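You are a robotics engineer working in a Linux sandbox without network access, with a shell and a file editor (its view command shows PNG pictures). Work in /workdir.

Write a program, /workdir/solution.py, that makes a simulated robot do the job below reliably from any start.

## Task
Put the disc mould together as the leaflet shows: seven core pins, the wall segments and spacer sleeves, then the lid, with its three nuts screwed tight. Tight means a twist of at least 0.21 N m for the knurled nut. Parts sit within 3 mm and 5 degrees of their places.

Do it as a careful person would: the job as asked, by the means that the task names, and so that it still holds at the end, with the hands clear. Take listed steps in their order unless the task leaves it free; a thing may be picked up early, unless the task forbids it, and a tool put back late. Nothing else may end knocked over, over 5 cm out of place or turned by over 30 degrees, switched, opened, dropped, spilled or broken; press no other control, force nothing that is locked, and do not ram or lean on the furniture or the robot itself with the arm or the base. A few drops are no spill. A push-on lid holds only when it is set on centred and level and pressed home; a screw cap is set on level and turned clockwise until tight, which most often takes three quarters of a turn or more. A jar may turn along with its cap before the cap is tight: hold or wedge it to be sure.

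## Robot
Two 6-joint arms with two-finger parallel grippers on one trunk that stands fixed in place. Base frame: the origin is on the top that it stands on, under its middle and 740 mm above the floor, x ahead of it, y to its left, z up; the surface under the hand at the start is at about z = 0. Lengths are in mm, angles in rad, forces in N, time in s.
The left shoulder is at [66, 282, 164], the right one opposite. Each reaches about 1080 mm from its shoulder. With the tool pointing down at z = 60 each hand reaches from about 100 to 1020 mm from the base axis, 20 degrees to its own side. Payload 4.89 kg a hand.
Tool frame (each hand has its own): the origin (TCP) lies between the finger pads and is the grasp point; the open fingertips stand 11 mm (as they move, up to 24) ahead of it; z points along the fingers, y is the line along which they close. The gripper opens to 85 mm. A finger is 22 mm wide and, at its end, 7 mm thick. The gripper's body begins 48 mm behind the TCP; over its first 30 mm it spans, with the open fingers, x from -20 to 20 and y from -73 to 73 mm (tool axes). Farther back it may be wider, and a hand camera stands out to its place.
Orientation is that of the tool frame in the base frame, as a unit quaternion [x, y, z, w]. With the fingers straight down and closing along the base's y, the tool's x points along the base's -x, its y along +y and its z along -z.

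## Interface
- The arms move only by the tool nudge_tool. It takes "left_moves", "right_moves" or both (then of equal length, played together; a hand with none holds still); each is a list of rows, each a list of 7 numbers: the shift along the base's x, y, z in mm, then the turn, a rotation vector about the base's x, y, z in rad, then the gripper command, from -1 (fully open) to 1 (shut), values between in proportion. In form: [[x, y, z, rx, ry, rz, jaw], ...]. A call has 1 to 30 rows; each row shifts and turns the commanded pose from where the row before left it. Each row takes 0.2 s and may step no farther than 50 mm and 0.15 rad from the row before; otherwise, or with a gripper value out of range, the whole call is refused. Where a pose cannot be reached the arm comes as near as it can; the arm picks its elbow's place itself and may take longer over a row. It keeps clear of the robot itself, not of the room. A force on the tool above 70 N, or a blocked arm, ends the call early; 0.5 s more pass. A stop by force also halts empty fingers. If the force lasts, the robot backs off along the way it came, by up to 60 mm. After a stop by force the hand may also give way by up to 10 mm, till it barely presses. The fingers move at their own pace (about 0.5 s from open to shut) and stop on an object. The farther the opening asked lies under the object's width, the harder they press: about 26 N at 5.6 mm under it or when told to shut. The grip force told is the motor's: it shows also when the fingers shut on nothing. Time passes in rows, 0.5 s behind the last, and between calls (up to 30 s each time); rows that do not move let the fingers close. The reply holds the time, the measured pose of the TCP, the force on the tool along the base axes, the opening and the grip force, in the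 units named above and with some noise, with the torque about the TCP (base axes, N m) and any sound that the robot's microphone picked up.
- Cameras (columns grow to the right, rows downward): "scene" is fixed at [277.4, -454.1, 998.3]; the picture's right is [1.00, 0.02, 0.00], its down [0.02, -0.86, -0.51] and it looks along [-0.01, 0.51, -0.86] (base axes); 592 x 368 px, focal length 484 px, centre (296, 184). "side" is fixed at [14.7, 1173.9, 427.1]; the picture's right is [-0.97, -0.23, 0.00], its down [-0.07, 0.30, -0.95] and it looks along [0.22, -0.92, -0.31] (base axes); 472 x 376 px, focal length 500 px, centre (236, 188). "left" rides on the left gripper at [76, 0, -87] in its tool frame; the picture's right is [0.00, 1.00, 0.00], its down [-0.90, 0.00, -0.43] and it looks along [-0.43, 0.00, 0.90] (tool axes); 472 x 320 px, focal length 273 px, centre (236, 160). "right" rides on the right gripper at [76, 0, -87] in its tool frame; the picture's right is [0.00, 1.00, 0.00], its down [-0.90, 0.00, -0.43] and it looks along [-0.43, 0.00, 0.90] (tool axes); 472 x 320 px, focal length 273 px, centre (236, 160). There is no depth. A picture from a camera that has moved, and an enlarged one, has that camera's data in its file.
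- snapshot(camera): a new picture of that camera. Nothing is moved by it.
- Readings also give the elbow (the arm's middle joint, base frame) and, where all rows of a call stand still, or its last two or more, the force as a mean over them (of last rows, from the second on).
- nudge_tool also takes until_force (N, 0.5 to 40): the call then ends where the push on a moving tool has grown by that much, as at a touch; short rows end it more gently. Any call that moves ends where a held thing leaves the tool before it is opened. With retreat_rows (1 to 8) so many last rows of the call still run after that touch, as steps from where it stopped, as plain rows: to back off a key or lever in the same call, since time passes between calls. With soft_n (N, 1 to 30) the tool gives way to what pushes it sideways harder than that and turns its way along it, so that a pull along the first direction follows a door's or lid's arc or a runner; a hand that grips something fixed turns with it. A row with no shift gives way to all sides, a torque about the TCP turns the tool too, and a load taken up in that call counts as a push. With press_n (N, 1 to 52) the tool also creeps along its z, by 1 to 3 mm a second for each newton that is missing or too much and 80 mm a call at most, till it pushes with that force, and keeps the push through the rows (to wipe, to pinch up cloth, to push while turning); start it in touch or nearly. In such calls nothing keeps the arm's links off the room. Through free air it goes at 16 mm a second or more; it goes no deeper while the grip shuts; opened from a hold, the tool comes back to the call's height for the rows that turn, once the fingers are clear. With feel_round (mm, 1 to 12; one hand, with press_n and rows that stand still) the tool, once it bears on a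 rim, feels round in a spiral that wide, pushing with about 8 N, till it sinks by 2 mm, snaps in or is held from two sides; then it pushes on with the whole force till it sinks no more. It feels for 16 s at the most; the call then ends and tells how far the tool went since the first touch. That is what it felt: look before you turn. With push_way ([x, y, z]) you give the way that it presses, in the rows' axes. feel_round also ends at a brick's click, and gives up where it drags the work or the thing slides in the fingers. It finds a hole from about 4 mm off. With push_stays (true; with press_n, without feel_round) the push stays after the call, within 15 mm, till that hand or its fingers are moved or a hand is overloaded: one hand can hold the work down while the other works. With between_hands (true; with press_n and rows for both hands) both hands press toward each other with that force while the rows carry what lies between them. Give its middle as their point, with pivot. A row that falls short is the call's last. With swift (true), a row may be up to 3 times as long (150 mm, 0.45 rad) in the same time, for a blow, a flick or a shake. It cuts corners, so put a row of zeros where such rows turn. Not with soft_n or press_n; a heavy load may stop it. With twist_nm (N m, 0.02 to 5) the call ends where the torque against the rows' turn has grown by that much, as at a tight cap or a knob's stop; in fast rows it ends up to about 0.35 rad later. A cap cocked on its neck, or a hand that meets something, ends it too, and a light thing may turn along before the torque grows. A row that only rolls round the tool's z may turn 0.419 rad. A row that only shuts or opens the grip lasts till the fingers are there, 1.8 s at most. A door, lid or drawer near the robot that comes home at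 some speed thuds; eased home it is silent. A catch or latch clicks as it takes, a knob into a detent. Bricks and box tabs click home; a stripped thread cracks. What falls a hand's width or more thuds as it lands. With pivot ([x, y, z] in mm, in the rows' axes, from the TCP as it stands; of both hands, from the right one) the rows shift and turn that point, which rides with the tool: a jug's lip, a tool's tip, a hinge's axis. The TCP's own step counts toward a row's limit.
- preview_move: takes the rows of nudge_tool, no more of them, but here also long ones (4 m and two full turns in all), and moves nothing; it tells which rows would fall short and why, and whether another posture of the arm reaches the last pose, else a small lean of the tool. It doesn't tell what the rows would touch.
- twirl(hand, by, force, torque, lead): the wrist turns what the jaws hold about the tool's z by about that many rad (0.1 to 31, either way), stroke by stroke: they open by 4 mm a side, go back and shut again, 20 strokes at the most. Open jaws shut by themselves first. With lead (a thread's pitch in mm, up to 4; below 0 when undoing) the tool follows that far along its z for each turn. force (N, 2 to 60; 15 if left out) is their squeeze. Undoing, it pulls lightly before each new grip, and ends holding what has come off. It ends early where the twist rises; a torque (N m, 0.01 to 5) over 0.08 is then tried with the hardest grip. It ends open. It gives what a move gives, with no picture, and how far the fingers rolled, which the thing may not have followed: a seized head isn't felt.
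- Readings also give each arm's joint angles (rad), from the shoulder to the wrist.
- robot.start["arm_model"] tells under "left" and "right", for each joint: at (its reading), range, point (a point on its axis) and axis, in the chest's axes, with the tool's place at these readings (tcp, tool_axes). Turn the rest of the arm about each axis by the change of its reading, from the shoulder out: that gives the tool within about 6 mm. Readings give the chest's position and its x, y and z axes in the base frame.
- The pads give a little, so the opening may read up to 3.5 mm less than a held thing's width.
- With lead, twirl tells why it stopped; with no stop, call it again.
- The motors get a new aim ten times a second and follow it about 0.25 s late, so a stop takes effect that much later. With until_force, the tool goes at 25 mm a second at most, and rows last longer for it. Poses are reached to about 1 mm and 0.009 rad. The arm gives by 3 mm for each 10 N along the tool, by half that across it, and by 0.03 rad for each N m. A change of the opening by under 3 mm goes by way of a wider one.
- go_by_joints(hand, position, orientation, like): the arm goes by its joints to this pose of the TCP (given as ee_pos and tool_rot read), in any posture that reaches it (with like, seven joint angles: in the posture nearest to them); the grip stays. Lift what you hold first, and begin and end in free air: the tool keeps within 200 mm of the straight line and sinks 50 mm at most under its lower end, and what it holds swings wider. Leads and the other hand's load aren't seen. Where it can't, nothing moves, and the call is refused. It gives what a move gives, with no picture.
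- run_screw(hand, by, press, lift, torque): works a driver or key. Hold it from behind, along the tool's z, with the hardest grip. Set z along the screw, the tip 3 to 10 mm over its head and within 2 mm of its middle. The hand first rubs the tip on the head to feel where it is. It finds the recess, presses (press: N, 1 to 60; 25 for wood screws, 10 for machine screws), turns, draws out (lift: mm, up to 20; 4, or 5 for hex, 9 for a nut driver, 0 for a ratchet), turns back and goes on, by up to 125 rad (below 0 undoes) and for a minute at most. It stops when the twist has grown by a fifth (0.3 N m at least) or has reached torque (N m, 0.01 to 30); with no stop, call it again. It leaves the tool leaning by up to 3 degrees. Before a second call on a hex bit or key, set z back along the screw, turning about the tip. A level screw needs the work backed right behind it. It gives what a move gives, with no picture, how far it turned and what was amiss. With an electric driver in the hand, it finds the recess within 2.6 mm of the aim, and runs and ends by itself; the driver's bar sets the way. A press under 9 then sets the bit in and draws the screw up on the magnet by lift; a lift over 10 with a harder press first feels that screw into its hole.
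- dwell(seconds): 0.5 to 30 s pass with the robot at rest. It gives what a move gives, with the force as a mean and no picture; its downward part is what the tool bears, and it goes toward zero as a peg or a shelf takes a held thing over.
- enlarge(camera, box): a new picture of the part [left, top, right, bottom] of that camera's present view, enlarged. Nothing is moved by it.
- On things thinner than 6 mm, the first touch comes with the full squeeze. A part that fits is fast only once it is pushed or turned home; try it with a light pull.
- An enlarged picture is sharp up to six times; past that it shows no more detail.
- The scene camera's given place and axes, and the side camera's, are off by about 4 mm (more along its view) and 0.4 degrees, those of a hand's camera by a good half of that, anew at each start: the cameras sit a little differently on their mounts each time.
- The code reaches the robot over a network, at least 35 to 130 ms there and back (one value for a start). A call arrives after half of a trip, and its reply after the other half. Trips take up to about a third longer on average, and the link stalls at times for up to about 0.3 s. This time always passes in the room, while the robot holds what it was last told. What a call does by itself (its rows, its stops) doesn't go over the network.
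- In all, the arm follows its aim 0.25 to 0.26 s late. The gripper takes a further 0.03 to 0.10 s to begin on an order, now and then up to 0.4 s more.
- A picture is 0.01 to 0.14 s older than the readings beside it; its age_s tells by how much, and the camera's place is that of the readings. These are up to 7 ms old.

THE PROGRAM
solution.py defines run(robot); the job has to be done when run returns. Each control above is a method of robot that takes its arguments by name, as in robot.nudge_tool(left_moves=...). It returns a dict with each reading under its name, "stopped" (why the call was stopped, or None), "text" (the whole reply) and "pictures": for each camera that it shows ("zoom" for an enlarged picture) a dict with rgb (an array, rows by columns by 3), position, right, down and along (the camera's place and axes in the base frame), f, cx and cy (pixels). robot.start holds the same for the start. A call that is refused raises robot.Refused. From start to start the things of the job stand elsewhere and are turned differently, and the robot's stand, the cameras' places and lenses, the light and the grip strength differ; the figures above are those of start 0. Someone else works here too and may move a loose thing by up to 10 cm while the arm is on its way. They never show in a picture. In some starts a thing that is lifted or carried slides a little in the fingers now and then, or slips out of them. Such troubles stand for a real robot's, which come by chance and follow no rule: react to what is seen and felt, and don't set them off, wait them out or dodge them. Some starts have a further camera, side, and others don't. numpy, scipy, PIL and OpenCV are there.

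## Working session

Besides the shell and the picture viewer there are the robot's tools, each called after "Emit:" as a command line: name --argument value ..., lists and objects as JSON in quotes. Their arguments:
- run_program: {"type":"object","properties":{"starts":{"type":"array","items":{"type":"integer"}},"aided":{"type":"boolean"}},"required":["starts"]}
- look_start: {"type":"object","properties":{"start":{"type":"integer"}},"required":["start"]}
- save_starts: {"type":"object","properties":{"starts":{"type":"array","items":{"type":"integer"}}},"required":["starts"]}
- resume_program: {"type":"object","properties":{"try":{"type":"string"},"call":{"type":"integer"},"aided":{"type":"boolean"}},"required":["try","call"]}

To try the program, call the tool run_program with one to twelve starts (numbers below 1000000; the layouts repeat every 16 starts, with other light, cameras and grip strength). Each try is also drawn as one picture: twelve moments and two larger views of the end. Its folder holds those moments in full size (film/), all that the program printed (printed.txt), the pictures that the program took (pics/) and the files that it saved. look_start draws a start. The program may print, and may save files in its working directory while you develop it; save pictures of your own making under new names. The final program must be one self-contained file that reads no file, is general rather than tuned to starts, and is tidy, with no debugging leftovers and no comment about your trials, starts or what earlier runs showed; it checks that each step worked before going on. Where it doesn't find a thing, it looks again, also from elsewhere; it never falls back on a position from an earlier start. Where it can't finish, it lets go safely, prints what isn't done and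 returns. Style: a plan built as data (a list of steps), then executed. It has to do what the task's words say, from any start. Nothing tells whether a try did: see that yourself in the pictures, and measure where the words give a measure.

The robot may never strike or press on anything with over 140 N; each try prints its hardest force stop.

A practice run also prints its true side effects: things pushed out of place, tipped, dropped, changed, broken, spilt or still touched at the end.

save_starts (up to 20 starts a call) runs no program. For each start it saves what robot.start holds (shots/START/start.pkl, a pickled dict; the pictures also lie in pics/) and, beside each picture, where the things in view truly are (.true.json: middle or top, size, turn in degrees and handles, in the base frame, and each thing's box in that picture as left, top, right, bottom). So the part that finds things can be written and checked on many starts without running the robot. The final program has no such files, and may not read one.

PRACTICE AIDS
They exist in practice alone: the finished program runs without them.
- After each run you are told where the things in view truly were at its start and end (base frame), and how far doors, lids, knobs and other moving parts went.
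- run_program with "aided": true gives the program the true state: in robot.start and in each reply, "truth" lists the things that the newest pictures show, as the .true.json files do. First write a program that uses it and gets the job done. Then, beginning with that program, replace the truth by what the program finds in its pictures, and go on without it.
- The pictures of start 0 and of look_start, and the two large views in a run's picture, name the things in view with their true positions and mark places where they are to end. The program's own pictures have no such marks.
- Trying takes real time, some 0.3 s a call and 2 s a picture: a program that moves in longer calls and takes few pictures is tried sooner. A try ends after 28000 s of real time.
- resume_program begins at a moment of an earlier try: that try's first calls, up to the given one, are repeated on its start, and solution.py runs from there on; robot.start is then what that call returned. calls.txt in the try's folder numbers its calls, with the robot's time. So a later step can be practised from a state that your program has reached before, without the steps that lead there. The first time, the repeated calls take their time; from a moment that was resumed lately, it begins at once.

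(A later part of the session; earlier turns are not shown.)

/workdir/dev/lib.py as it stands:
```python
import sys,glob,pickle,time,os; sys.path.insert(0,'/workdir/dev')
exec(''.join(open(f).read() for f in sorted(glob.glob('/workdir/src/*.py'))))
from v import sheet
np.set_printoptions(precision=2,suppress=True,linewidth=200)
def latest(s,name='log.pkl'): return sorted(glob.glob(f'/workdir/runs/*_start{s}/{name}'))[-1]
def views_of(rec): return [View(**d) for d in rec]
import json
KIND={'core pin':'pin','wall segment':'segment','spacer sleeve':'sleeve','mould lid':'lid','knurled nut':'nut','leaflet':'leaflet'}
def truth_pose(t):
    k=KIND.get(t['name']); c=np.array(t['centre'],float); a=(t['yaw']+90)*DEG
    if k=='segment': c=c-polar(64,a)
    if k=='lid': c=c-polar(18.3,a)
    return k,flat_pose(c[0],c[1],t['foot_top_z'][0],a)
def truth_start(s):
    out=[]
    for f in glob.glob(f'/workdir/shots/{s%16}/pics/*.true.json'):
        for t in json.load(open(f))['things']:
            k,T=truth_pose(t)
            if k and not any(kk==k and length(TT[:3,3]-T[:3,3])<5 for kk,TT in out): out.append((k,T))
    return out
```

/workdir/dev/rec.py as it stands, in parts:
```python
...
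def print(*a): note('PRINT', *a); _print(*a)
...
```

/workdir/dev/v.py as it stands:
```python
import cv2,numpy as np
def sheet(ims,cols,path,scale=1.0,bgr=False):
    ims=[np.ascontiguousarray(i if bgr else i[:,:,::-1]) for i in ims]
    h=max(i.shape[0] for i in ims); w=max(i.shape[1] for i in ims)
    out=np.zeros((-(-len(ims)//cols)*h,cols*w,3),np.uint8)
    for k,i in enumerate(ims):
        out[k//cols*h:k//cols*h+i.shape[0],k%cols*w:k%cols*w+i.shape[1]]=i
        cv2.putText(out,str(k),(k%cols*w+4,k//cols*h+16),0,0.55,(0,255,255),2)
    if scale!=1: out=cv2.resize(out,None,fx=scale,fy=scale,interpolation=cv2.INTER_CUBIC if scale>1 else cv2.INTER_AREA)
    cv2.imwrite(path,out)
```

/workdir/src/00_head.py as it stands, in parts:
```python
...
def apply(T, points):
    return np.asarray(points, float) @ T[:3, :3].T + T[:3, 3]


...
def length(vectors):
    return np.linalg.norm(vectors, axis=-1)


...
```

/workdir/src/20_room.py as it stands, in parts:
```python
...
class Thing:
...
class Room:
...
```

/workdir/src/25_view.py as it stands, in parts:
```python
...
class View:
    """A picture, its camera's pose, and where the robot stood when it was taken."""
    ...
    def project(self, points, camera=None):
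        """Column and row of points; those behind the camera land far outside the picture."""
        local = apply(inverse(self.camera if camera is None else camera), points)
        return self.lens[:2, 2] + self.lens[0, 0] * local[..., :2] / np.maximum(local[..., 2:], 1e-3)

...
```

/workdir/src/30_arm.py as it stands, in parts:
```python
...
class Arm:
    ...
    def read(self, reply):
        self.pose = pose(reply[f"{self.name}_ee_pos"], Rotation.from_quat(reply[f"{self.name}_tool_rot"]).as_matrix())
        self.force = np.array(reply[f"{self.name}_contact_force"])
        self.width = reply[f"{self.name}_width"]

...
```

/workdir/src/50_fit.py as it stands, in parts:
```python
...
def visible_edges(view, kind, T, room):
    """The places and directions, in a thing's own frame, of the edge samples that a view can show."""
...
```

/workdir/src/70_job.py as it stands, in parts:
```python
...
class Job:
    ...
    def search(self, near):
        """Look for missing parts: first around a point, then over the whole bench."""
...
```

View /tmp/a.png

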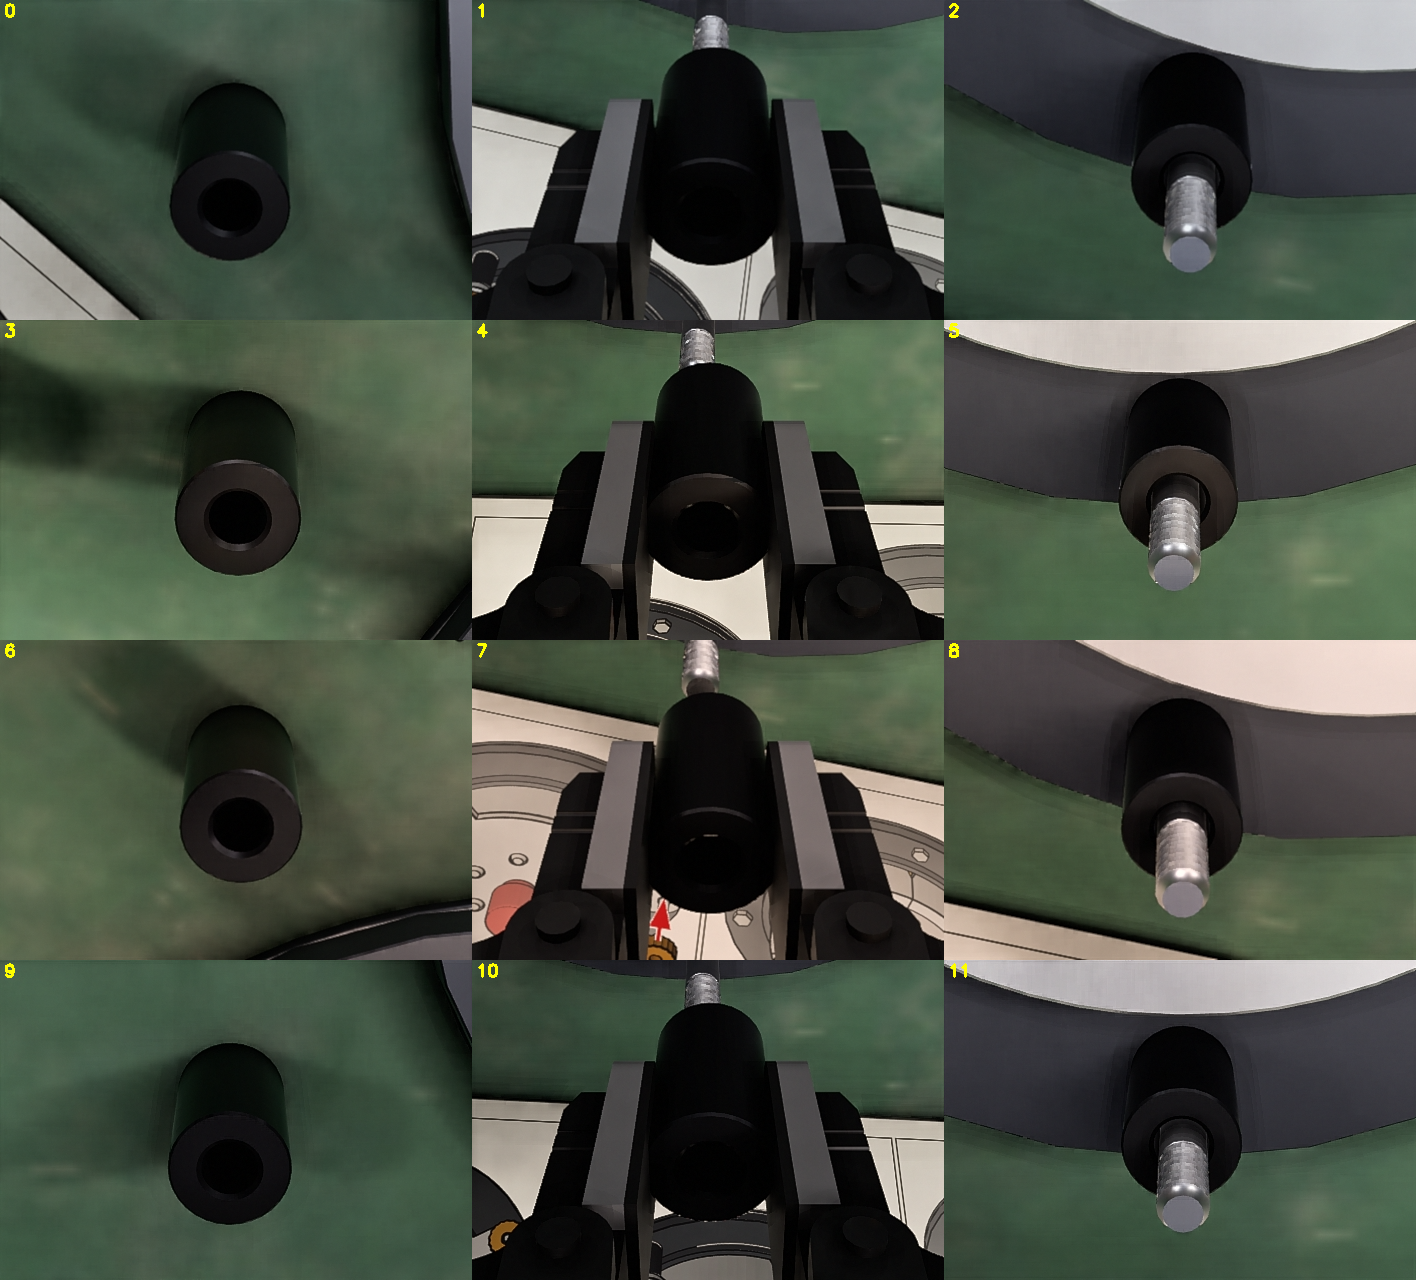

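```bash
cd /workdir; cat > dev/b2.py <<'E'
from lib import *
import sys
kind=sys.argv[1]; fns=sys.argv[2].split(',')
ims=[]
for s in (17,24,29):
    rec=pickle.load(open(f'/workdir/runs/012_start{s}/log.pkl','rb'))
    seen=set()
    for i,r in enumerate(rec):
        for f in r.get('fits',[]):
            if f['kind']==kind and r['fn'][1] in fns and r['fn'][1] not in seen:
                seen.add(r['fn'][1])
                v=View(**r['view']); T=f['found']
                room=Room(r['wall'],[Thing(*t) for t in r['things'] if not(t[0]==kind and length(t[1][:3,3]-T[:3,3])<15)])
                pts,_=visible_edges(v,kind,T,room)
                px=v.project(apply(T,pts)); lo=np.maximum(px.min(0)-12,0).astype(int); hi=(px.max(0)+12).astype(int)
                im=v.picture['rgb'][lo[1]:hi[1],lo[0]:hi[0]]
                k=min(460/im.shape[1],600/im.shape[0])
                im=np.uint8(255*(im/255.)**0.55)
                im=cv2.resize(im,None,fx=k,fy=k,interpolation=cv2.INTER_CUBIC)
                for p in (px-lo+0.5)*k-0.5: cv2.circle(im,tuple(np.round(p).astype(int)),1,(255,0,0),-1)
                ims.append(im); print(s,i,r['fn'][1],T[:3,3],f['support'])
sheet(ims,len(fns),'/tmp/a.png',1)
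E
cd dev; python b2.py sleeve measure,measure_in_hand,height_over
```

```text
17 53 measure [ 263.78 -218.74    0.  ] 0.9059381250109546
17 54 measure_in_hand [441.81 -46.6   88.16] 0.7984115207678696
17 55 height_over [443.9  -48.38  11.39] 0.9520420057108421
24 50 measure [ 453.43 -256.28    0.  ] 0.8929606858556359
24 51 measure_in_hand [492.   -98.07  85.92] 0.6741047657451961
24 52 height_over [ 492.78 -100.17   12.27] 0.9191424976074412
29 56 measure [191.16  72.69   0.  ] 0.9191748972390178
29 57 measure_in_hand [493.15 104.74  86.99] 0.7209695315722293
29 58 height_over [493.21 101.09  11.91] 0.9525802620965982
```

View /tmp/a.png

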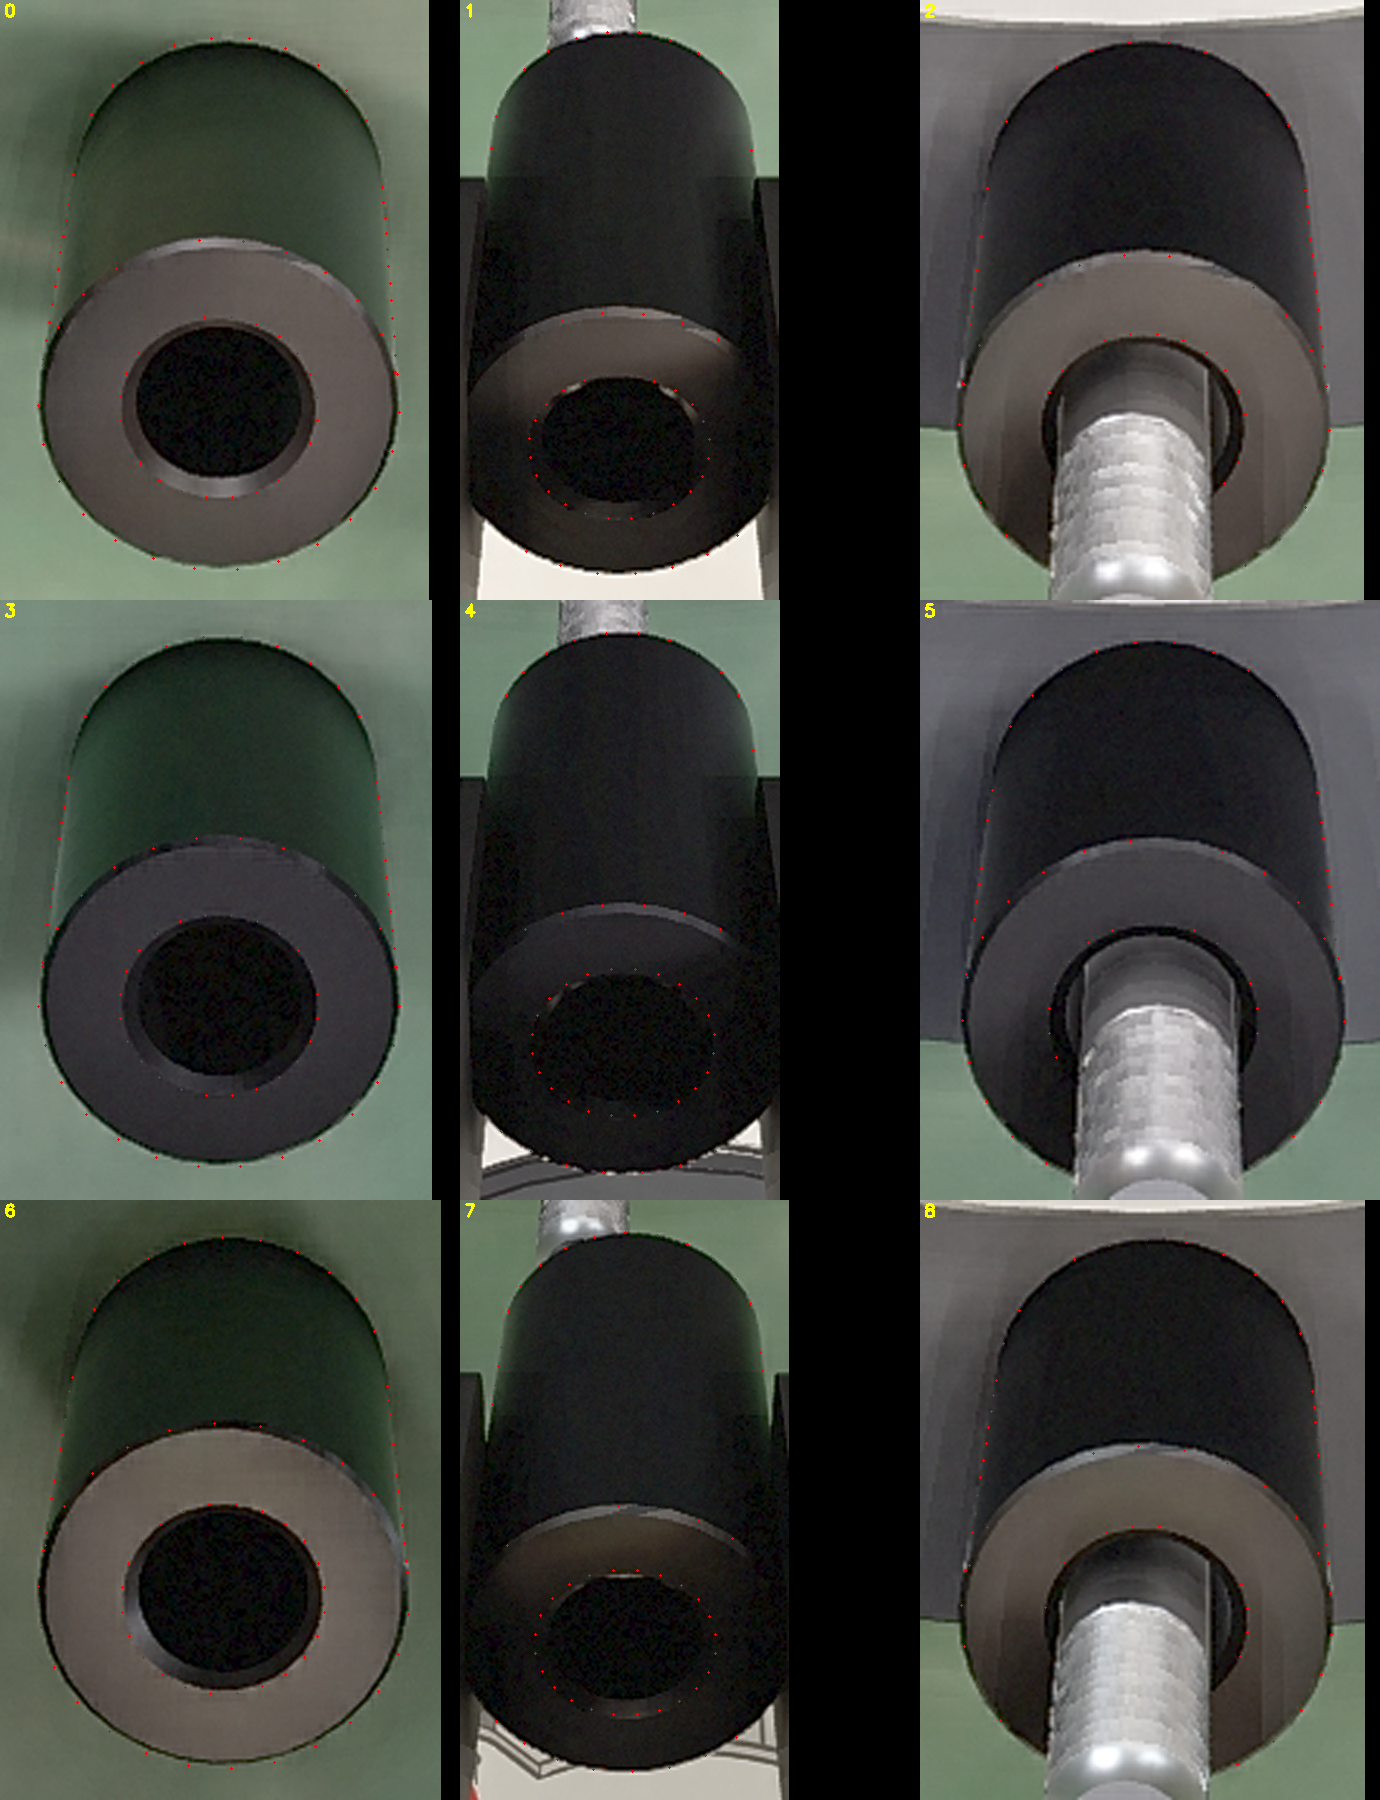

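```bash
cd /workdir; cat > dev/b3.py <<'E'
import re,glob,sys,numpy as np,collections
np.set_printoptions(precision=2,suppress=True,linewidth=200)
pat=sys.argv[1]
S=collections.defaultdict(list)
for f in sorted(glob.glob(f'/workdir/runs/{pat}/log.txt')):
    kind=None; nc=0
    for l in open(f):
        m=re.search(r'fit #\d+ (\w+) (\w+) \[(.*?)\] change \[(.*?)\] support ([\d.]+)',l)
        if m:
            S[m[2],m[1]].append([*map(float,m[4].split()),float(m[5])]); kind=m[2]; nc=0
        if ' creep ' in l: nc+=1
        m=re.search(r'lower (\w+) off \[(.*?)\]',l)
        if m:
            S[kind,'lower'].append([*map(float,m[2].split()),nc])
            if nc>2 or m[1]!='True': print(f.split('/')[-2],l.strip(),kind,nc)
for k in sorted(S):
    a=np.array(S[k]); print(k,len(a),'\n   mean',a.mean(0),'sd',a.std(0),'\n   min ',a.min(0),'max',a.max(0))
E
python dev/b3.py '012_*'
```

```text
012_start0 254.1  133 lower False off [ 0.23  1.46  3.91 -0.18 -0.27 -0.34] pin 7
012_start0 267.4  143 lower True off [-0.45  1.27  1.24  0.15 -0.17  0.11] pin 4
012_start0 399.6  227 lower True off [-0.09  0.32  0.82 -0.19 -0.39 -0.31] pin 4
012_start0 510.4  293 lower True off [ 0.7   1.93 -2.85  0.38 -0.13 -0.35] sleeve 3
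012_start0 534.4  311 lower True off [ 0.39  2.17 -2.61  0.07 -0.3   0.24] sleeve 3
012_start0 559.1  329 lower True off [ 0.32  1.04 -3.15  0.23 -0.18 -0.18] sleeve 3
012_start17 411.9  219 lower True off [-1.38  0.82  1.57  0.05  0.18  0.1 ] pin 7
012_start17 477.0  255 lower True off [ 0.21  0.82  2.12  0.11  0.49 -0.45] segment 3
012_start17 558.0  306 lower True off [ 1.23  0.28 -2.12  0.5  -0.5  -0.04] sleeve 3
012_start18 307.1  164 lower False off [-0.55  0.46  3.48 -0.21 -0.19  0.16] pin 7
012_start18 435.1  245 lower False off [ 0.13  2.15  3.33 -0.09  0.02 -0.07] segment 7
012_start18 452.1  259 lower True off [-0.26  0.81  1.18 -0.11  0.13  0.3 ] segment 6
012_start18 510.8  294 lower True off [ 1.28  1.4  -2.56  0.5  -0.15  0.  ] sleeve 3
012_start18 547.6  315 lower True off [ 1.72 -0.15 -2.65 -0.27 -0.28 -0.02] sleeve 4
012_start18 608.0  348 lower False off [-1.57  2.94 58.15 -0.22 -0.42 -0.2 ] sleeve 7
012_start18 619.8  356 lower True off [-1.81 -2.38 -2.24 -0.03 -0.12  0.13] sleeve 3
012_start18 651.1  383 lower False off [ 0.51  1.91 58.65 -0.07  0.08  0.14] sleeve 7
012_start18 668.4  400 lower False off [-2.76 -2.   56.23 -0.03  0.08  0.06] sleeve 7
012_start18 686.6  414 lower True off [-3.16 -0.84 -2.77  0.28 -0.11 -0.27] sleeve 6
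012_start19 233.1  116 lower False off [-0.6   0.9   3.26  0.4   0.43  0.21] pin 7
012_start19 250.6  130 lower True off [-0.42  0.43  0.95  0.02 -0.15  0.19] pin 6
012_start22 369.7  203 lower True off [ 0.32 -0.58 -0.53  0.29  0.03  0.23] segment 3
012_start22 437.6  244 lower True off [ 0.24 -0.24 -0.38  0.2  -0.13 -0.18] segment 4
012_start22 471.6  263 lower True off [-0.48  0.5  -0.6   0.35  0.11  0.24] segment 3
012_start22 572.7  331 lower True off [ 1.22 -0.01 -2.57 -0.16 -0.17 -0.25] sleeve 4
012_start24 228.9  111 lower True off [-1.05  1.3   0.95 -0.19  0.24 -0.28] pin 5
012_start24 552.0  283 lower True off [ 1.68 -0.45 -1.33 -0.07  0.    0.38] sleeve 3
012_start24 583.4  301 lower True off [ 0.63 -1.09 -2.07 -0.27 -0.12 -0.07] sleeve 3
012_start24 1046.5  407 lower False off [-0.11  3.15 10.34  0.23  0.07  0.08] nut 7
012_start25 284.5  140 lower False off [-0.66 -0.27  3.79  0.09 -0.34 -0.01] pin 7
012_start25 304.4  157 lower False off [ 0.02  0.21  3.18  0.04  0.38 -0.15] pin 7
012_start25 641.3  367 lower True off [ 2.09  1.27 -3.34 -0.03  0.18  0.17] sleeve 4
012_start25 664.7  385 lower True off [ 1.96  1.25 -1.42 -0.02 -0.14 -0.35] sleeve 3
012_start25 697.4  412 lower False off [ 1.83  1.48 18.96  0.17 -0.3  -0.48] sleeve 7
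012_start25 713.6  429 lower False off [-1.23 -1.4  59.04 -0.15 -0.03  0.2 ] sleeve 7
012_start25 725.2  437 lower True off [ 2.64  0.49 -2.83 -0.03 -0.1   0.08] sleeve 3
012_start28 340.0  187 lower True off [ 0.02  0.69  0.87  0.42 -0.31  0.28] pin 3
012_start28 431.7  241 lower True off [-0.21  1.49  1.01 -0.04 -0.13  0.03] segment 3
012_start28 506.8  291 lower True off [ 0.88  0.09 -1.58  0.26 -0.07 -0.07] sleeve 3
012_start29 205.5  100 lower False off [-0.48  0.99  2.81  0.36  0.59  0.1 ] pin 7
012_start29 216.8  108 lower True off [ 0.39  0.05  1.36 -0.16 -0.31 -0.04] pin 3
012_start29 247.3  128 lower True off [-0.22  0.26  1.38  0.24 -0.31 -0.06] pin 4
012_start29 630.7  345 lower True off [ 0.36 -0.89 -0.23 -0.18 -0.19 -0.03] lid 3
('lid', 'fit_resting') 3 
   mean [ 0.66  0.68  0.    0.    0.   -0.02  0.48] sd [0.57 0.81 0.   0.   0.   1.03 0.04] 
   min  [ 0.21 -0.22  0.    0.    0.   -1.4   0.44] max [1.46 1.74 0.   0.   0.   1.08 0.53]
('lid', 'height_over') 3 
   mean [ 0.22 -0.37 -0.65  0.1   0.1   0.01  0.72] sd [0.29 0.32 0.06 0.01 0.07 0.23 0.02] 
   min  [-0.17 -0.74 -0.7   0.09  0.01 -0.31  0.69] max [ 0.54  0.03 -0.57  0.11  0.16  0.18  0.75]
('lid', 'lower') 3 
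   mean [ 0.45 -0.44 -0.44  0.   -0.16 -0.02  2.33] sd [0.47 0.41 0.2  0.18 0.02 0.04 0.47] 
   min  [-0.07 -0.89 -0.7  -0.18 -0.19 -0.07  2.  ] max [ 1.06  0.1  -0.23  0.24 -0.13  0.03  3.  ]
('lid', 'measure_in_hand') 3 
   mean [-0.44 -0.03  0.64 -0.26  0.04  0.51  0.69] sd [1.23 0.21 1.23 0.17 0.16 0.44 0.09] 
   min  [-2.17 -0.24 -0.97 -0.43 -0.17  0.16  0.62] max [ 0.48  0.26  2.03 -0.03  0.22  1.13  0.82]
('nut', 'fit_resting') 10 
   mean [-1.22 -0.68  0.    0.    0.    0.    0.82] sd [1.43 0.68 0.   0.   0.   0.   0.03] 
   min  [-3.5  -2.13  0.    0.    0.    0.    0.75] max [0.59 0.45 0.   0.   0.   0.   0.86]
('nut', 'height_over') 19 
   mean [-0.13  0.03 -0.96  0.    0.    0.    0.86] sd [0.24 0.25 0.92 0.   0.   0.   0.03] 
   min  [-0.69 -0.4  -2.16  0.    0.   -0.    0.75] max [ 0.15  0.43  1.04  0.    0.   -0.    0.91]
('nut', 'lower') 10 
   mean [-0.04  0.09  0.06 -0.02  0.11  0.05  2.5 ] sd [0.33 1.05 3.45 0.17 0.21 0.17 1.5 ] 
   min  [-0.56 -0.78 -1.64 -0.31 -0.18 -0.31  2.  ] max [ 0.68  3.15 10.34  0.23  0.48  0.35  7.  ]
('nut', 'measure_in_hand') 10 
   mean [-0.12  0.03  0.45  0.03  0.4   0.    0.85] sd [0.82 0.17 1.62 0.09 0.91 0.   0.01] 
   min  [-1.78 -0.19 -1.05 -0.18 -0.34 -0.    0.82] max [ 1.53  0.36  4.68  0.15  2.93 -0.    0.87]
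('pin', 'fit_resting') 74 
   mean [-0.96 -0.56  0.    0.    0.    0.    0.91] sd [1.44 1.   0.   0.   0.   0.   0.03] 
   min  [-3.52 -2.77  0.    0.    0.    0.    0.79] max [1.27 1.55 0.   0.   0.   0.   0.96]
('pin', 'height_over') 72 
   mean [ 0.15  0.07 -0.46  0.    0.    0.    0.92] sd [0.24 0.25 1.28 0.   0.   0.   0.02] 
   min  [-0.36 -0.53 -3.    0.    0.    0.    0.84] max [0.61 0.64 2.98 0.   0.   0.   0.97]
('pin', 'lower') 78 
   mean [-0.11  0.26  0.87  0.04  0.    0.02  2.64] sd [0.5  0.44 0.98 0.18 0.22 0.2  1.53] 
   min  [-1.38 -0.63 -2.34 -0.28 -0.44 -0.34  2.  ] max [1.25 1.46 3.91 0.45 0.59 0.56 7.  ]
('pin', 'measure_in_hand') 78 
   mean [ 0.24  0.05 -0.56 -0.02  0.2   0.    0.89] sd [0.81 0.23 1.33 0.22 0.36 0.   0.04] 
   min  [-2.06 -0.36 -4.46 -0.59 -0.57  0.    0.73] max [2.37 0.41 3.73 0.45 1.38 0.   0.97]
('segment', 'fit_resting') 33 
   mean [ 0.69 -0.49  0.    0.    0.    0.1   0.82] sd [2.79 2.67 0.   0.   0.   1.74 0.2 ] 
   min  [ -2.28 -12.65   0.     0.     0.    -4.91   0.07] max [11.03  3.59  0.    0.    0.    5.    0.99]
('segment', 'height_over') 27 
   mean [ 0.06  0.2  -0.05 -0.02 -0.03  0.03  0.87] sd [0.3  0.32 1.09 0.31 0.2  0.57 0.07] 
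   min  [-0.65 -0.42 -1.97 -0.47 -0.49 -1.37  0.72] max [0.59 0.75 2.49 0.78 0.29 0.94 0.97]
('segment', 'lower') 28 
   mean [-0.1   0.29  0.35  0.    0.07  0.02  2.54] sd [0.4  0.75 0.88 0.22 0.2  0.22 1.21] 
   min  [-0.76 -1.52 -0.79 -0.64 -0.24 -0.45  2.  ] max [0.94 2.15 3.33 0.35 0.52 0.45 7.  ]
('segment', 'measure_in_hand') 28 
   mean [ 0.07  0.17  0.04  0.02  0.33 -0.05  0.78] sd [0.81 0.46 0.99 0.18 1.24 0.56 0.08] 
   min  [-1.75 -0.93 -1.76 -0.27 -3.03 -1.72  0.6 ] max [1.42 1.03 2.5  0.49 3.19 1.3  0.9 ]
('sleeve', 'fit_resting') 35 
   mean [-0.73 -0.3   0.    0.    0.    0.    0.85] sd [2.78 1.05 0.   0.   0.   0.   0.17] 
   min  [-12.03  -3.22   0.     0.     0.     0.     0.28] max [5.97 2.32 0.   0.   0.   0.   0.96]
('sleeve', 'height_over') 31 
   mean [ 0.63  0.3  -2.88  0.    0.    0.    0.88] sd [0.85 0.6  1.44 0.   0.   0.   0.13] 
   min  [-1.88 -1.78 -8.77  0.    0.   -0.    0.22] max [ 2.37  1.08 -0.76  0.    0.   -0.    0.96]
('sleeve', 'lower') 36 
   mean [ 0.57  0.33  5.13  0.06 -0.13 -0.03  3.28] sd [ 1.3   1.13 19.03  0.2   0.16  0.21  1.71] 
   min  [-3.16 -2.38 -3.34 -0.27 -0.5  -0.48  2.  ] max [ 2.64  2.94 59.04  0.5   0.26  0.38  7.  ]
('sleeve', 'measure_in_hand') 36 
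   mean [-1.07  0.05  1.08 -0.03  0.27  0.    0.74] sd [1.06 0.19 1.69 0.16 0.74 0.   0.12] 
   min  [-3.2  -0.36 -1.97 -0.38 -2.19  0.    0.56] max [0.57 0.37 4.58 0.33 1.59 0.   0.97]
```

```bash
cd /workdir; p(){ echo "--- $1"; sed -n "$2p" runs/012_start$1/log.txt | cut -c1-150; }; p 0 27,52; p 18 166,186; p 24 205,222
```

```text
--- 0
 218.0  107 grip 21 21.0
 219.8  109 fit #25 height_over pin [413.29 218.74   4.44] change [ 0.07  0.2   0.44  0.    0.   -0.  ] support 0.94
 219.8  109 == fit pin 3
 224.7  112 fit #26 fit_resting pin [254.78 -62.56   5.  ] change [-0.22 -1.56  0.    0.    0.    0.  ] support 0.92
 229.0  115 creep right free at [255.7 -62.3  63.2] pose-aim [0.04 0.33 0.31] F [-0.1  0.  -0.5]
 230.0  116 grip 0 12.2
 231.2  117 picked pin right lean 0.14 cost 0.02
 236.3  120 fit #27 measure_in_hand pin [378.68 237.54  88.61] change [ 1.34  0.17 -0.45 -0.17 -0.47  0.  ] support 0.88
 239.6  121 creep right free at [382.  239.8  87.8] pose-aim [-0.64  1.37  0.12] F [-0.1 -0.1  0.2]
 242.4  122 creep right touch at [380.8 238.6  62.4] pose-aim [-1.45  0.75  0.01] F [-2.  -0.8  0.8]
 244.5  124 creep right touch at [381.1 238.6  62.4] pose-aim [-0.41  1.05 -0.01] F [-3.7  0.   1.6]
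 246.6  126 creep right touch at [380.6 238.5  62.4] pose-aim [ 0.21  0.94 -0.01] F [-0.9  0.2  0.1]
 248.8  128 creep right touch at [380.3 238.7  62.4] pose-aim [ 0.38  0.98 -0.01] F [0.3 0.8 1.3]
 251.0  130 creep right touch at [380.2 238.9  62.3] pose-aim [ 0.08  0.72 -0.  ] F [-0.3  0.2  1.1]
 253.2  132 creep right touch at [380.2 239.1  62.5] pose-aim [ 0.3   0.61 -0.  ] F [ 0.1 -1.   0.3]
 254.1  133 lower False off [ 0.23  1.46  3.91 -0.18 -0.27 -0.34]
 257.0  137 fit #28 measure_in_hand pin [381.37 238.1   87.94] change [-0.32  0.03  0.25  0.13  0.28  0.  ] support 0.9
 260.2  138 creep right free at [379.6 238.7  87.5] pose-aim [-1.08  0.46 -0.4 ] F [0.7 0.  0.3]
 263.1  139 creep right touch at [380.6 238.6  62.4] pose-aim [-1.31  0.12 -0.06] F [-0.7 -0.7  1.3]
 265.3  141 creep right touch at [380.6 238.6  62.3] pose-aim [-0.8   0.4  -0.02] F [-0.6 -0.8  0.2]
 267.4  143 creep right touch at [380.3 238.   62.2] pose-aim [-0.6   0.13 -0.01] F [ 0.9 -0.6  0.2]
 267.4  143 lower True off [-0.45  1.27  1.24  0.15 -0.17  0.11]
 268.3  144 grip 21 20.9
 270.1  146 fit #29 height_over pin [380.44 237.91   1.23] change [ 0.21  0.12 -2.77  0.    0.   -0.  ] support 0.92
 270.1  146 PRINT fit pin 3: the pin stands -3 mm off its seat
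 275.0  149 fit #30 fit_resting pin [379.74 239.46   1.23] change [-0.7   1.54  0.    0.    0.    0.  ] support 0.91
--- 18
 586.6  330 creep left free at [ 237.6 -403.4   41.4] pose-aim [ 1.35 -1.62 -0.83] F [ 1.  -0.2  0.6]
 587.5  331 grip 0 18.9
 588.8  332 picked sleeve left lean -0.36 cost 0.96
 594.0  335 fit #59 measure_in_hand sleeve [328.24  -2.51  84.6 ] change [-2.26  0.02  2.68  0.05  0.95  0.  ] support 0.95
 595.2  336 creep left free at [326.5   2.3 123.7] pose-aim [ 0.82 -2.62 -0.5 ] F [ 0.  -1.  -0.6]
 596.9  337 creep left touch at [326.9   3.  115.2] pose-aim [ 1.19 -2.06 -0.03] F [0.  0.3 0.6]
 599.0  339 creep left touch at [327.2   3.1 115.1] pose-aim [ 1.48 -2.58 -0.03] F [ 0.3 -0.1 -0.2]
 601.0  341 creep left touch at [326.7   4.1 115. ] pose-aim [ 0.81 -2.1  -0.03] F [-0.1  0.6  1.3]
 603.0  343 creep left touch at [326.7   4.4 115. ] pose-aim [ 0.85 -2.48 -0.03] F [-0.1  0.2  0. ]
 605.1  345 creep left touch at [327.    5.2 115.2] pose-aim [ 1.19 -2.28 -0.03] F [-0.3 -0.1  0.4]
 607.2  347 creep left touch at [326.6   6.2 115.3] pose-aim [ 0.95 -1.79 -0.02] F [0.3 0.4 0.3]
 608.0  348 lower False off [-1.57  2.94 58.15 -0.22 -0.42 -0.2 ]
 611.3  352 fit #60 measure_in_hand sleeve [329.34  -1.06  86.56] change [-0.26  0.02  0.24  0.16  0.13  0.  ] support 0.95
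 612.6  353 creep left free at [326.2   2.6 124.1] pose-aim [ 1.31 -2.47 -0.83] F [-0.3  0.1 -1.9]
 617.0  354 creep left touch at [323.8   2.   73.9] pose-aim [-1.78 -3.7  -0.07] F [-4.  -2.9 -1.3]
 619.8  356 creep left free at [324.1   2.   56.7] pose-aim [-0.64 -3.05 -0.08] F [-4.9 -2.3 -0.1]
 619.8  356 lower True off [-1.81 -2.38 -2.24 -0.03 -0.12  0.13]
 621.2  357 grip 29 29.0
 623.0  359 fit #61 height_over sleeve [324.47   0.11   9.28] change [-1.88 -1.78 -4.72  0.    0.    0.  ] support 0.93
 623.0  359 PRINT fit sleeve 3: the sleeve stands -5 mm off its seat
 626.5  362 fit #62 fit_resting sleeve [323.71   0.18   9.28] change [-0.76  0.06  0.    0.    0.    0.  ] support 0.96
--- 24
1000.5  379 creep right free at [323.3  -0.8  83.5] pose-aim [0.24 0.29 0.56] F [-0.9 -0.3  1. ]
1001.6  380 grip 0 30.4
1013.2  381 twirl 0.19 2 [323.9  -1.6  83.5] [0.05, 0.0, 0.03]
1013.2  381 STOP twirl the twist at the wrist rose to the torque asked for
1015.1  383 fit #73 height_over nut [323.48  -2.31  55.46] change [ 0.11 -0.4  -0.54  0.    0.   -0.  ] support 0.87
1015.1  383 == put nut 3 on
1019.6  386 fit #74 fit_resting nut [ 88.46 201.13   0.  ] change [-1.54  0.13  0.    0.    0.    0.  ] support 0.75
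1024.1  389 creep right free at [ 88.7 202.   28.6] pose-aim [0.13 0.01 0.47] F [0.5 0.2 0.2]
1025.2  390 grip 0 30.0
1026.4  391 picked nut right lean 0.07 cost 0.38
1032.7  394 fit #75 measure_in_hand nut [ 321.06 -198.67   85.15] change [ 0.6  -0.04  1.33  0.05  0.72 -0.  ] support 0.82
1034.0  395 creep right free at [ 324.7 -197.4  108. ] pose-aim [-0.31 -0.68 -1.13] F [-0.3  0.2 -0.3]
1035.7  396 creep right touch at [ 325.1 -197.   100.3] pose-aim [ 0.24 -0.21 -0.  ] F [ 0.  -0.6 -1.5]
1037.7  398 creep right touch at [ 325.2 -197.7  100.1] pose-aim [ 0.2  -0.43 -0.  ] F [ 0.2  1.  -0.4]
1039.7  400 creep right touch at [ 325.3 -197.4  100.6] pose-aim [ 0.05 -0.56  0.  ] F [ 0.5  0.1 -0.7]
1041.6  402 creep right touch at [ 326.1 -197.2  101.2] pose-aim [ 0.38 -0.3  -0.  ] F [ 0.   0.5 -0.9]
1043.7  404 creep right touch at [ 325.6 -196.8  100.7] pose-aim [-0.38 -0.17  0.  ] F [ 0.3  0.5 -0.2]
1045.6  406 creep right touch at [ 326.1 -196.4  101.5] pose-aim [-0.27  0.04  0.  ] F [0.2 0.  0. ]
```

```bash
cd /workdir; cat > dev/b4.py <<'E'
import re,glob,sys,numpy as np,collections
np.set_printoptions(precision=2,suppress=True,linewidth=200)
pat=sys.argv[1]
for f in sorted(glob.glob(f'/workdir/runs/{pat}/log.txt')):
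    L=open(f).read().split('\n')
    for i,l in enumerate(L):
        m=re.search(r'fit (#\d+) measure_in_hand (\w+) \[(.*?)\] change \[(.*?)\] support ([\d.]+)',l)
        if m and 'picked' in L[i-1]:
            c=np.array(m[4].split(),float)
            if abs(c[2])>2.2 or abs(c[4])>1.1 or abs(c[0])>2.2:
                g=[x for x in L[i-4:i] if 'creep' in x][-1]
                lo=[x for x in L[i:i+10] if 'lower' in x][0]
                t=[x for x in L[i:L.index(lo)] if 'creep' in x][-1]
                z=lambda x: float(re.search(r'at \[(.*?)\]',x)[1].split()[2])
                print(f.split('/')[-2][4:],m[1],m[2],c,m[5],'grip z',z(g),'end z',z(t),'touch' in t,lo[12:70],L[i-1].split('lean')[1][:6])
E
python dev/b4.py '012_*'
```

```text
start0 #31 pin [ 2.03  0.16 -3.09  0.04  0.38  0.  ] 0.91 grip z 57.9 end z 57.8 False lower True off [-0.03  0.36  0.12  0.2  -0.04 -0.27]  0.11 
start0 #46 segment [-0.2  -0.46  1.66 -0.24 -1.28 -0.15] 0.8 grip z 41.6 end z 57.3 False lower True off [ 0.13 -1.52 -0.25 -0.64 -0.04 -0.26]  -0.17
start0 #55 sleeve [-3.17  0.14  3.49 -0.24  1.28  0.  ] 0.68 grip z 41.8 end z 56.5 False lower True off [ 0.7   1.93 -2.85  0.38 -0.13 -0.35]  0.01 
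start0 #58 sleeve [-1.07  0.09 -0.11 -0.1   1.59  0.  ] 0.7 grip z 52.7 end z 53.0 False lower True off [ 0.39  2.17 -2.61  0.07 -0.3   0.24]  0.12 
start0 #61 sleeve [-2.29  0.1   0.26 -0.16  1.   -0.  ] 0.66 grip z 52.9 end z 53.0 False lower True off [ 0.32  1.04 -3.15  0.23 -0.18 -0.18]  -0.09
start17 #39 pin [-1.31 -0.07  2.62  0.26  0.04 -0.  ] 0.97 grip z 64.9 end z 63.8 False lower True off [ 0.03  0.7  -2.34 -0.03 -0.27  0.14]  -30.1
start17 #42 pin [-1.28 -0.06  3.73 -0.29 -0.15 -0.  ] 0.9 grip z 66.6 end z 66.2 True lower True off [-1.38  0.82  1.57  0.05  0.18  0.1 ]  -0.07
start17 #45 segment [ 0.58 -0.93 -0.78 -0.15  1.12  0.81] 0.83 grip z 41.1 end z 55.1 True lower True off [-0.11  0.42  0.21 -0.16  0.09  0.05]  -0.13
start17 #48 segment [1.09 0.48 0.71 0.2  3.19 0.19] 0.87 grip z 43.0 end z 58.2 True lower True off [ 0.21  0.82  2.12  0.11  0.49 -0.45]  0.2 c
start17 #63 sleeve [-2.18 -0.07  3.02 -0.38  0.82 -0.  ] 0.89 grip z 42.6 end z 56.7 False lower True off [ 1.23 -0.53 -2.28 -0.06 -0.32 -0.33]  0.13 
start17 #66 sleeve [-1.73 -0.1   3.33 -0.27  1.07 -0.  ] 0.74 grip z 42.9 end z 57.1 True lower True off [ 0.73 -0.54 -1.97  0.03 -0.25  0.23]  0.21 
start17 #72 nut [-0.79 -0.08  4.68  0.11 -0.34 -0.  ] 0.86 grip z 26.5 end z 95.2 True lower True off [-0.22 -0.17 -1.23 -0.12  0.48 -0.31]  0.15 
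start18 #46 segment [ 0.7   0.57 -1.58  0.14  1.39  0.49] 0.83 grip z 42.4 end z 56.4 True lower False off [ 0.13  2.15  3.33 -0.09  0.02 -0.07]  0.49 
start18 #50 segment [-1.38 -0.18 -0.3  -0.23 -1.45 -0.33] 0.71 grip z 41.1 end z 55.2 False lower True off [-0.7  -0.52 -0.7  -0.13 -0.02  0.1 ]  0.27 
start18 #53 sleeve [-3.2  -0.07  1.52 -0.14  1.03 -0.  ] 0.67 grip z 41.0 end z 54.9 False lower True off [ 1.28  1.4  -2.56  0.5  -0.15  0.  ]  0.09 
start18 #56 sleeve [-2.77 -0.06  3.04 -0.12  0.88 -0.  ] 0.94 grip z 42.1 end z 56.6 False lower True off [ 1.72 -0.15 -2.65 -0.27 -0.28 -0.02]  0.12 
start18 #59 sleeve [-2.26  0.02  2.68  0.05  0.95  0.  ] 0.95 grip z 41.4 end z 115.3 True lower False off [-1.57  2.94 58.15 -0.22 -0.42 -0.2 ]  -0.36
start18 #63 sleeve [-2.5  -0.04 -1.97 -0.17  0.76  0.  ] 0.93 grip z 50.6 end z 110.5 True lower False off [ 0.51  1.91 58.65 -0.07  0.08  0.14]  -0.13
start19 #40 pin [ 2.37 -0.2  -1.01  0.31  0.49 -0.  ] 0.86 grip z 64.1 end z 63.4 True lower True off [ 0.12 -0.48  0.6  -0.01 -0.15 -0.25]  15.17
start19 #49 segment [-0.95  0.13  2.5   0.04 -3.03  0.41] 0.8 grip z 42.2 end z 58.4 True lower True off [-0.54 -0.67 -0.5   0.24 -0.18 -0.05]  0.37 
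start22 #42 segment [-0.33 -0.46  0.93  0.02  2.91  0.08] 0.63 grip z 40.9 end z 56.4 False lower True off [ 0.32 -0.58 -0.53  0.29  0.03  0.23]  0.4 c
start22 #56 sleeve [-2.04 -0.3   3.47 -0.   -0.34 -0.  ] 0.65 grip z 42.5 end z 57.0 False lower True off [ 1.52 -0.48 -2.48  0.47 -0.26 -0.27]  0.13 
start22 #59 sleeve [-1.09 -0.32  0.2  -0.24 -2.19  0.  ] 0.56 grip z 53.5 end z 53.7 False lower True off [ 1.38 -0.28 -2.45  0.02  0.07  0.24]  -0.11
start24 #33 pin [-1.78  0.18  0.25 -0.02  1.38  0.  ] 0.85 grip z 63.2 end z 62.4 False lower True off [ 0.05 -0.3  -1.18 -0.19  0.04  0.12]  -14.7
start24 #36 pin [ 1.01  0.23 -2.5   0.    0.38 -0.  ] 0.83 grip z 62.9 end z 61.7 True lower True off [ 1.03  0.28  0.71  0.33 -0.1   0.34]  15.1 
start24 #54 sleeve [-1.4   0.03  2.99  0.17  0.79 -0.  ] 0.97 grip z 41.6 end z 57.5 False lower True off [ 1.68 -0.45 -1.33 -0.07  0.    0.38]  0.7 c
start24 #57 sleeve [-1.95  0.01  2.3  -0.21  1.34  0.  ] 0.65 grip z 42.0 end z 56.2 True lower True off [ 0.63 -1.09 -2.07 -0.27 -0.12 -0.07]  0.63 
start25 #27 pin [ 0.01  0.18 -2.32  0.29  0.69  0.  ] 0.75 grip z 63.7 end z 62.9 True lower False off [-0.66 -0.27  3.79  0.09 -0.34 -0.01]  -14.8
start25 #32 pin [ 1.44  0.19 -4.46  0.04  0.58 -0.  ] 0.9 grip z 57.3 end z 57.3 True lower True off [-0.18 -0.22  0.75  0.09 -0.33  0.11]  0.23 
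start25 #47 pin [ 0.21  0.31  2.93  0.02 -0.26 -0.  ] 0.79 grip z 62.7 end z 64.5 True lower True off [-0.12 -0.21  0.53  0.19 -0.04  0.09]  0.12 
start25 #63 sleeve [-0.54  0.36  3.68  0.03 -0.33  0.  ] 0.64 grip z 42.4 end z 58.0 False lower True off [ 2.03  1.4  -1.54  0.21 -0.23 -0.33]  -0.08
start25 #69 sleeve [-1.86  0.37  2.61 -0.07 -0.21 -0.  ] 0.6 grip z 52.9 end z 57.2 False lower True off [ 1.96  1.25 -1.42 -0.02 -0.14 -0.35]  -0.24
start28 #36 pin [ 0.81  0.32 -2.73  0.12  0.    0.  ] 0.94 grip z 60.0 end z 59.3 True lower True off [-0.29  0.56  0.73  0.03  0.08  0.15]  0.11 
start28 #42 segment [0.17 0.9  0.12 0.17 1.16 0.16] 0.67 grip z 42.2 end z 56.4 True lower True off [ 0.57  1.36  0.18  0.01 -0.14 -0.04]  0.37 
start28 #49 segment [ 0.34  1.03 -1.57  0.15  1.22  0.71] 0.77 grip z 41.9 end z 55.8 True lower True off [-0.21  1.49  1.01 -0.04 -0.13  0.03]  -0.0 
start29 #21 pin [-2.06  0.07 -2.98 -0.11 -0.12  0.  ] 0.86 grip z 60.8 end z 59.8 True lower False off [-0.48  0.99  2.81  0.36  0.59  0.1 ]  -0.27
start29 #31 pin [-0.88  0.16 -2.79  0.24 -0.07 -0.  ] 0.91 grip z 61.1 end z 59.7 True lower True off [-0.85  0.98  1.32  0.14  0.16  0.14]  0.31 
start29 #37 pin [-0.15  0.1  -2.89 -0.14  0.07 -0.  ] 0.93 grip z 60.3 end z 59.6 True lower True off [-0.19  0.73  1.26  0.33 -0.27 -0.03]  -0.0 
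start29 #57 sleeve [-1.27  0.06  2.77 -0.09 -0.24 -0.  ] 0.72 grip z 43.1 end z 57.2 True lower True off [-0.16  1.17 -1.31  0.06 -0.19  0.1 ]  -0.05
start29 #60 sleeve [-1.48  0.05  2.3  -0.08  1.11  0.  ] 0.93 grip z 42.4 end z 56.3 False lower True off [-0.84  0.13 -1.93 -0.02  0.26  0.15]  0.29 
start29 #63 sleeve [-1.09  0.05  4.58 -0.04  0.96  0.  ] 0.71 grip z 44.5 end z 58.5 True lower True off [ 1.31  0.57 -2.22 -0.13 -0.12 -0.08]  0.1 c
```

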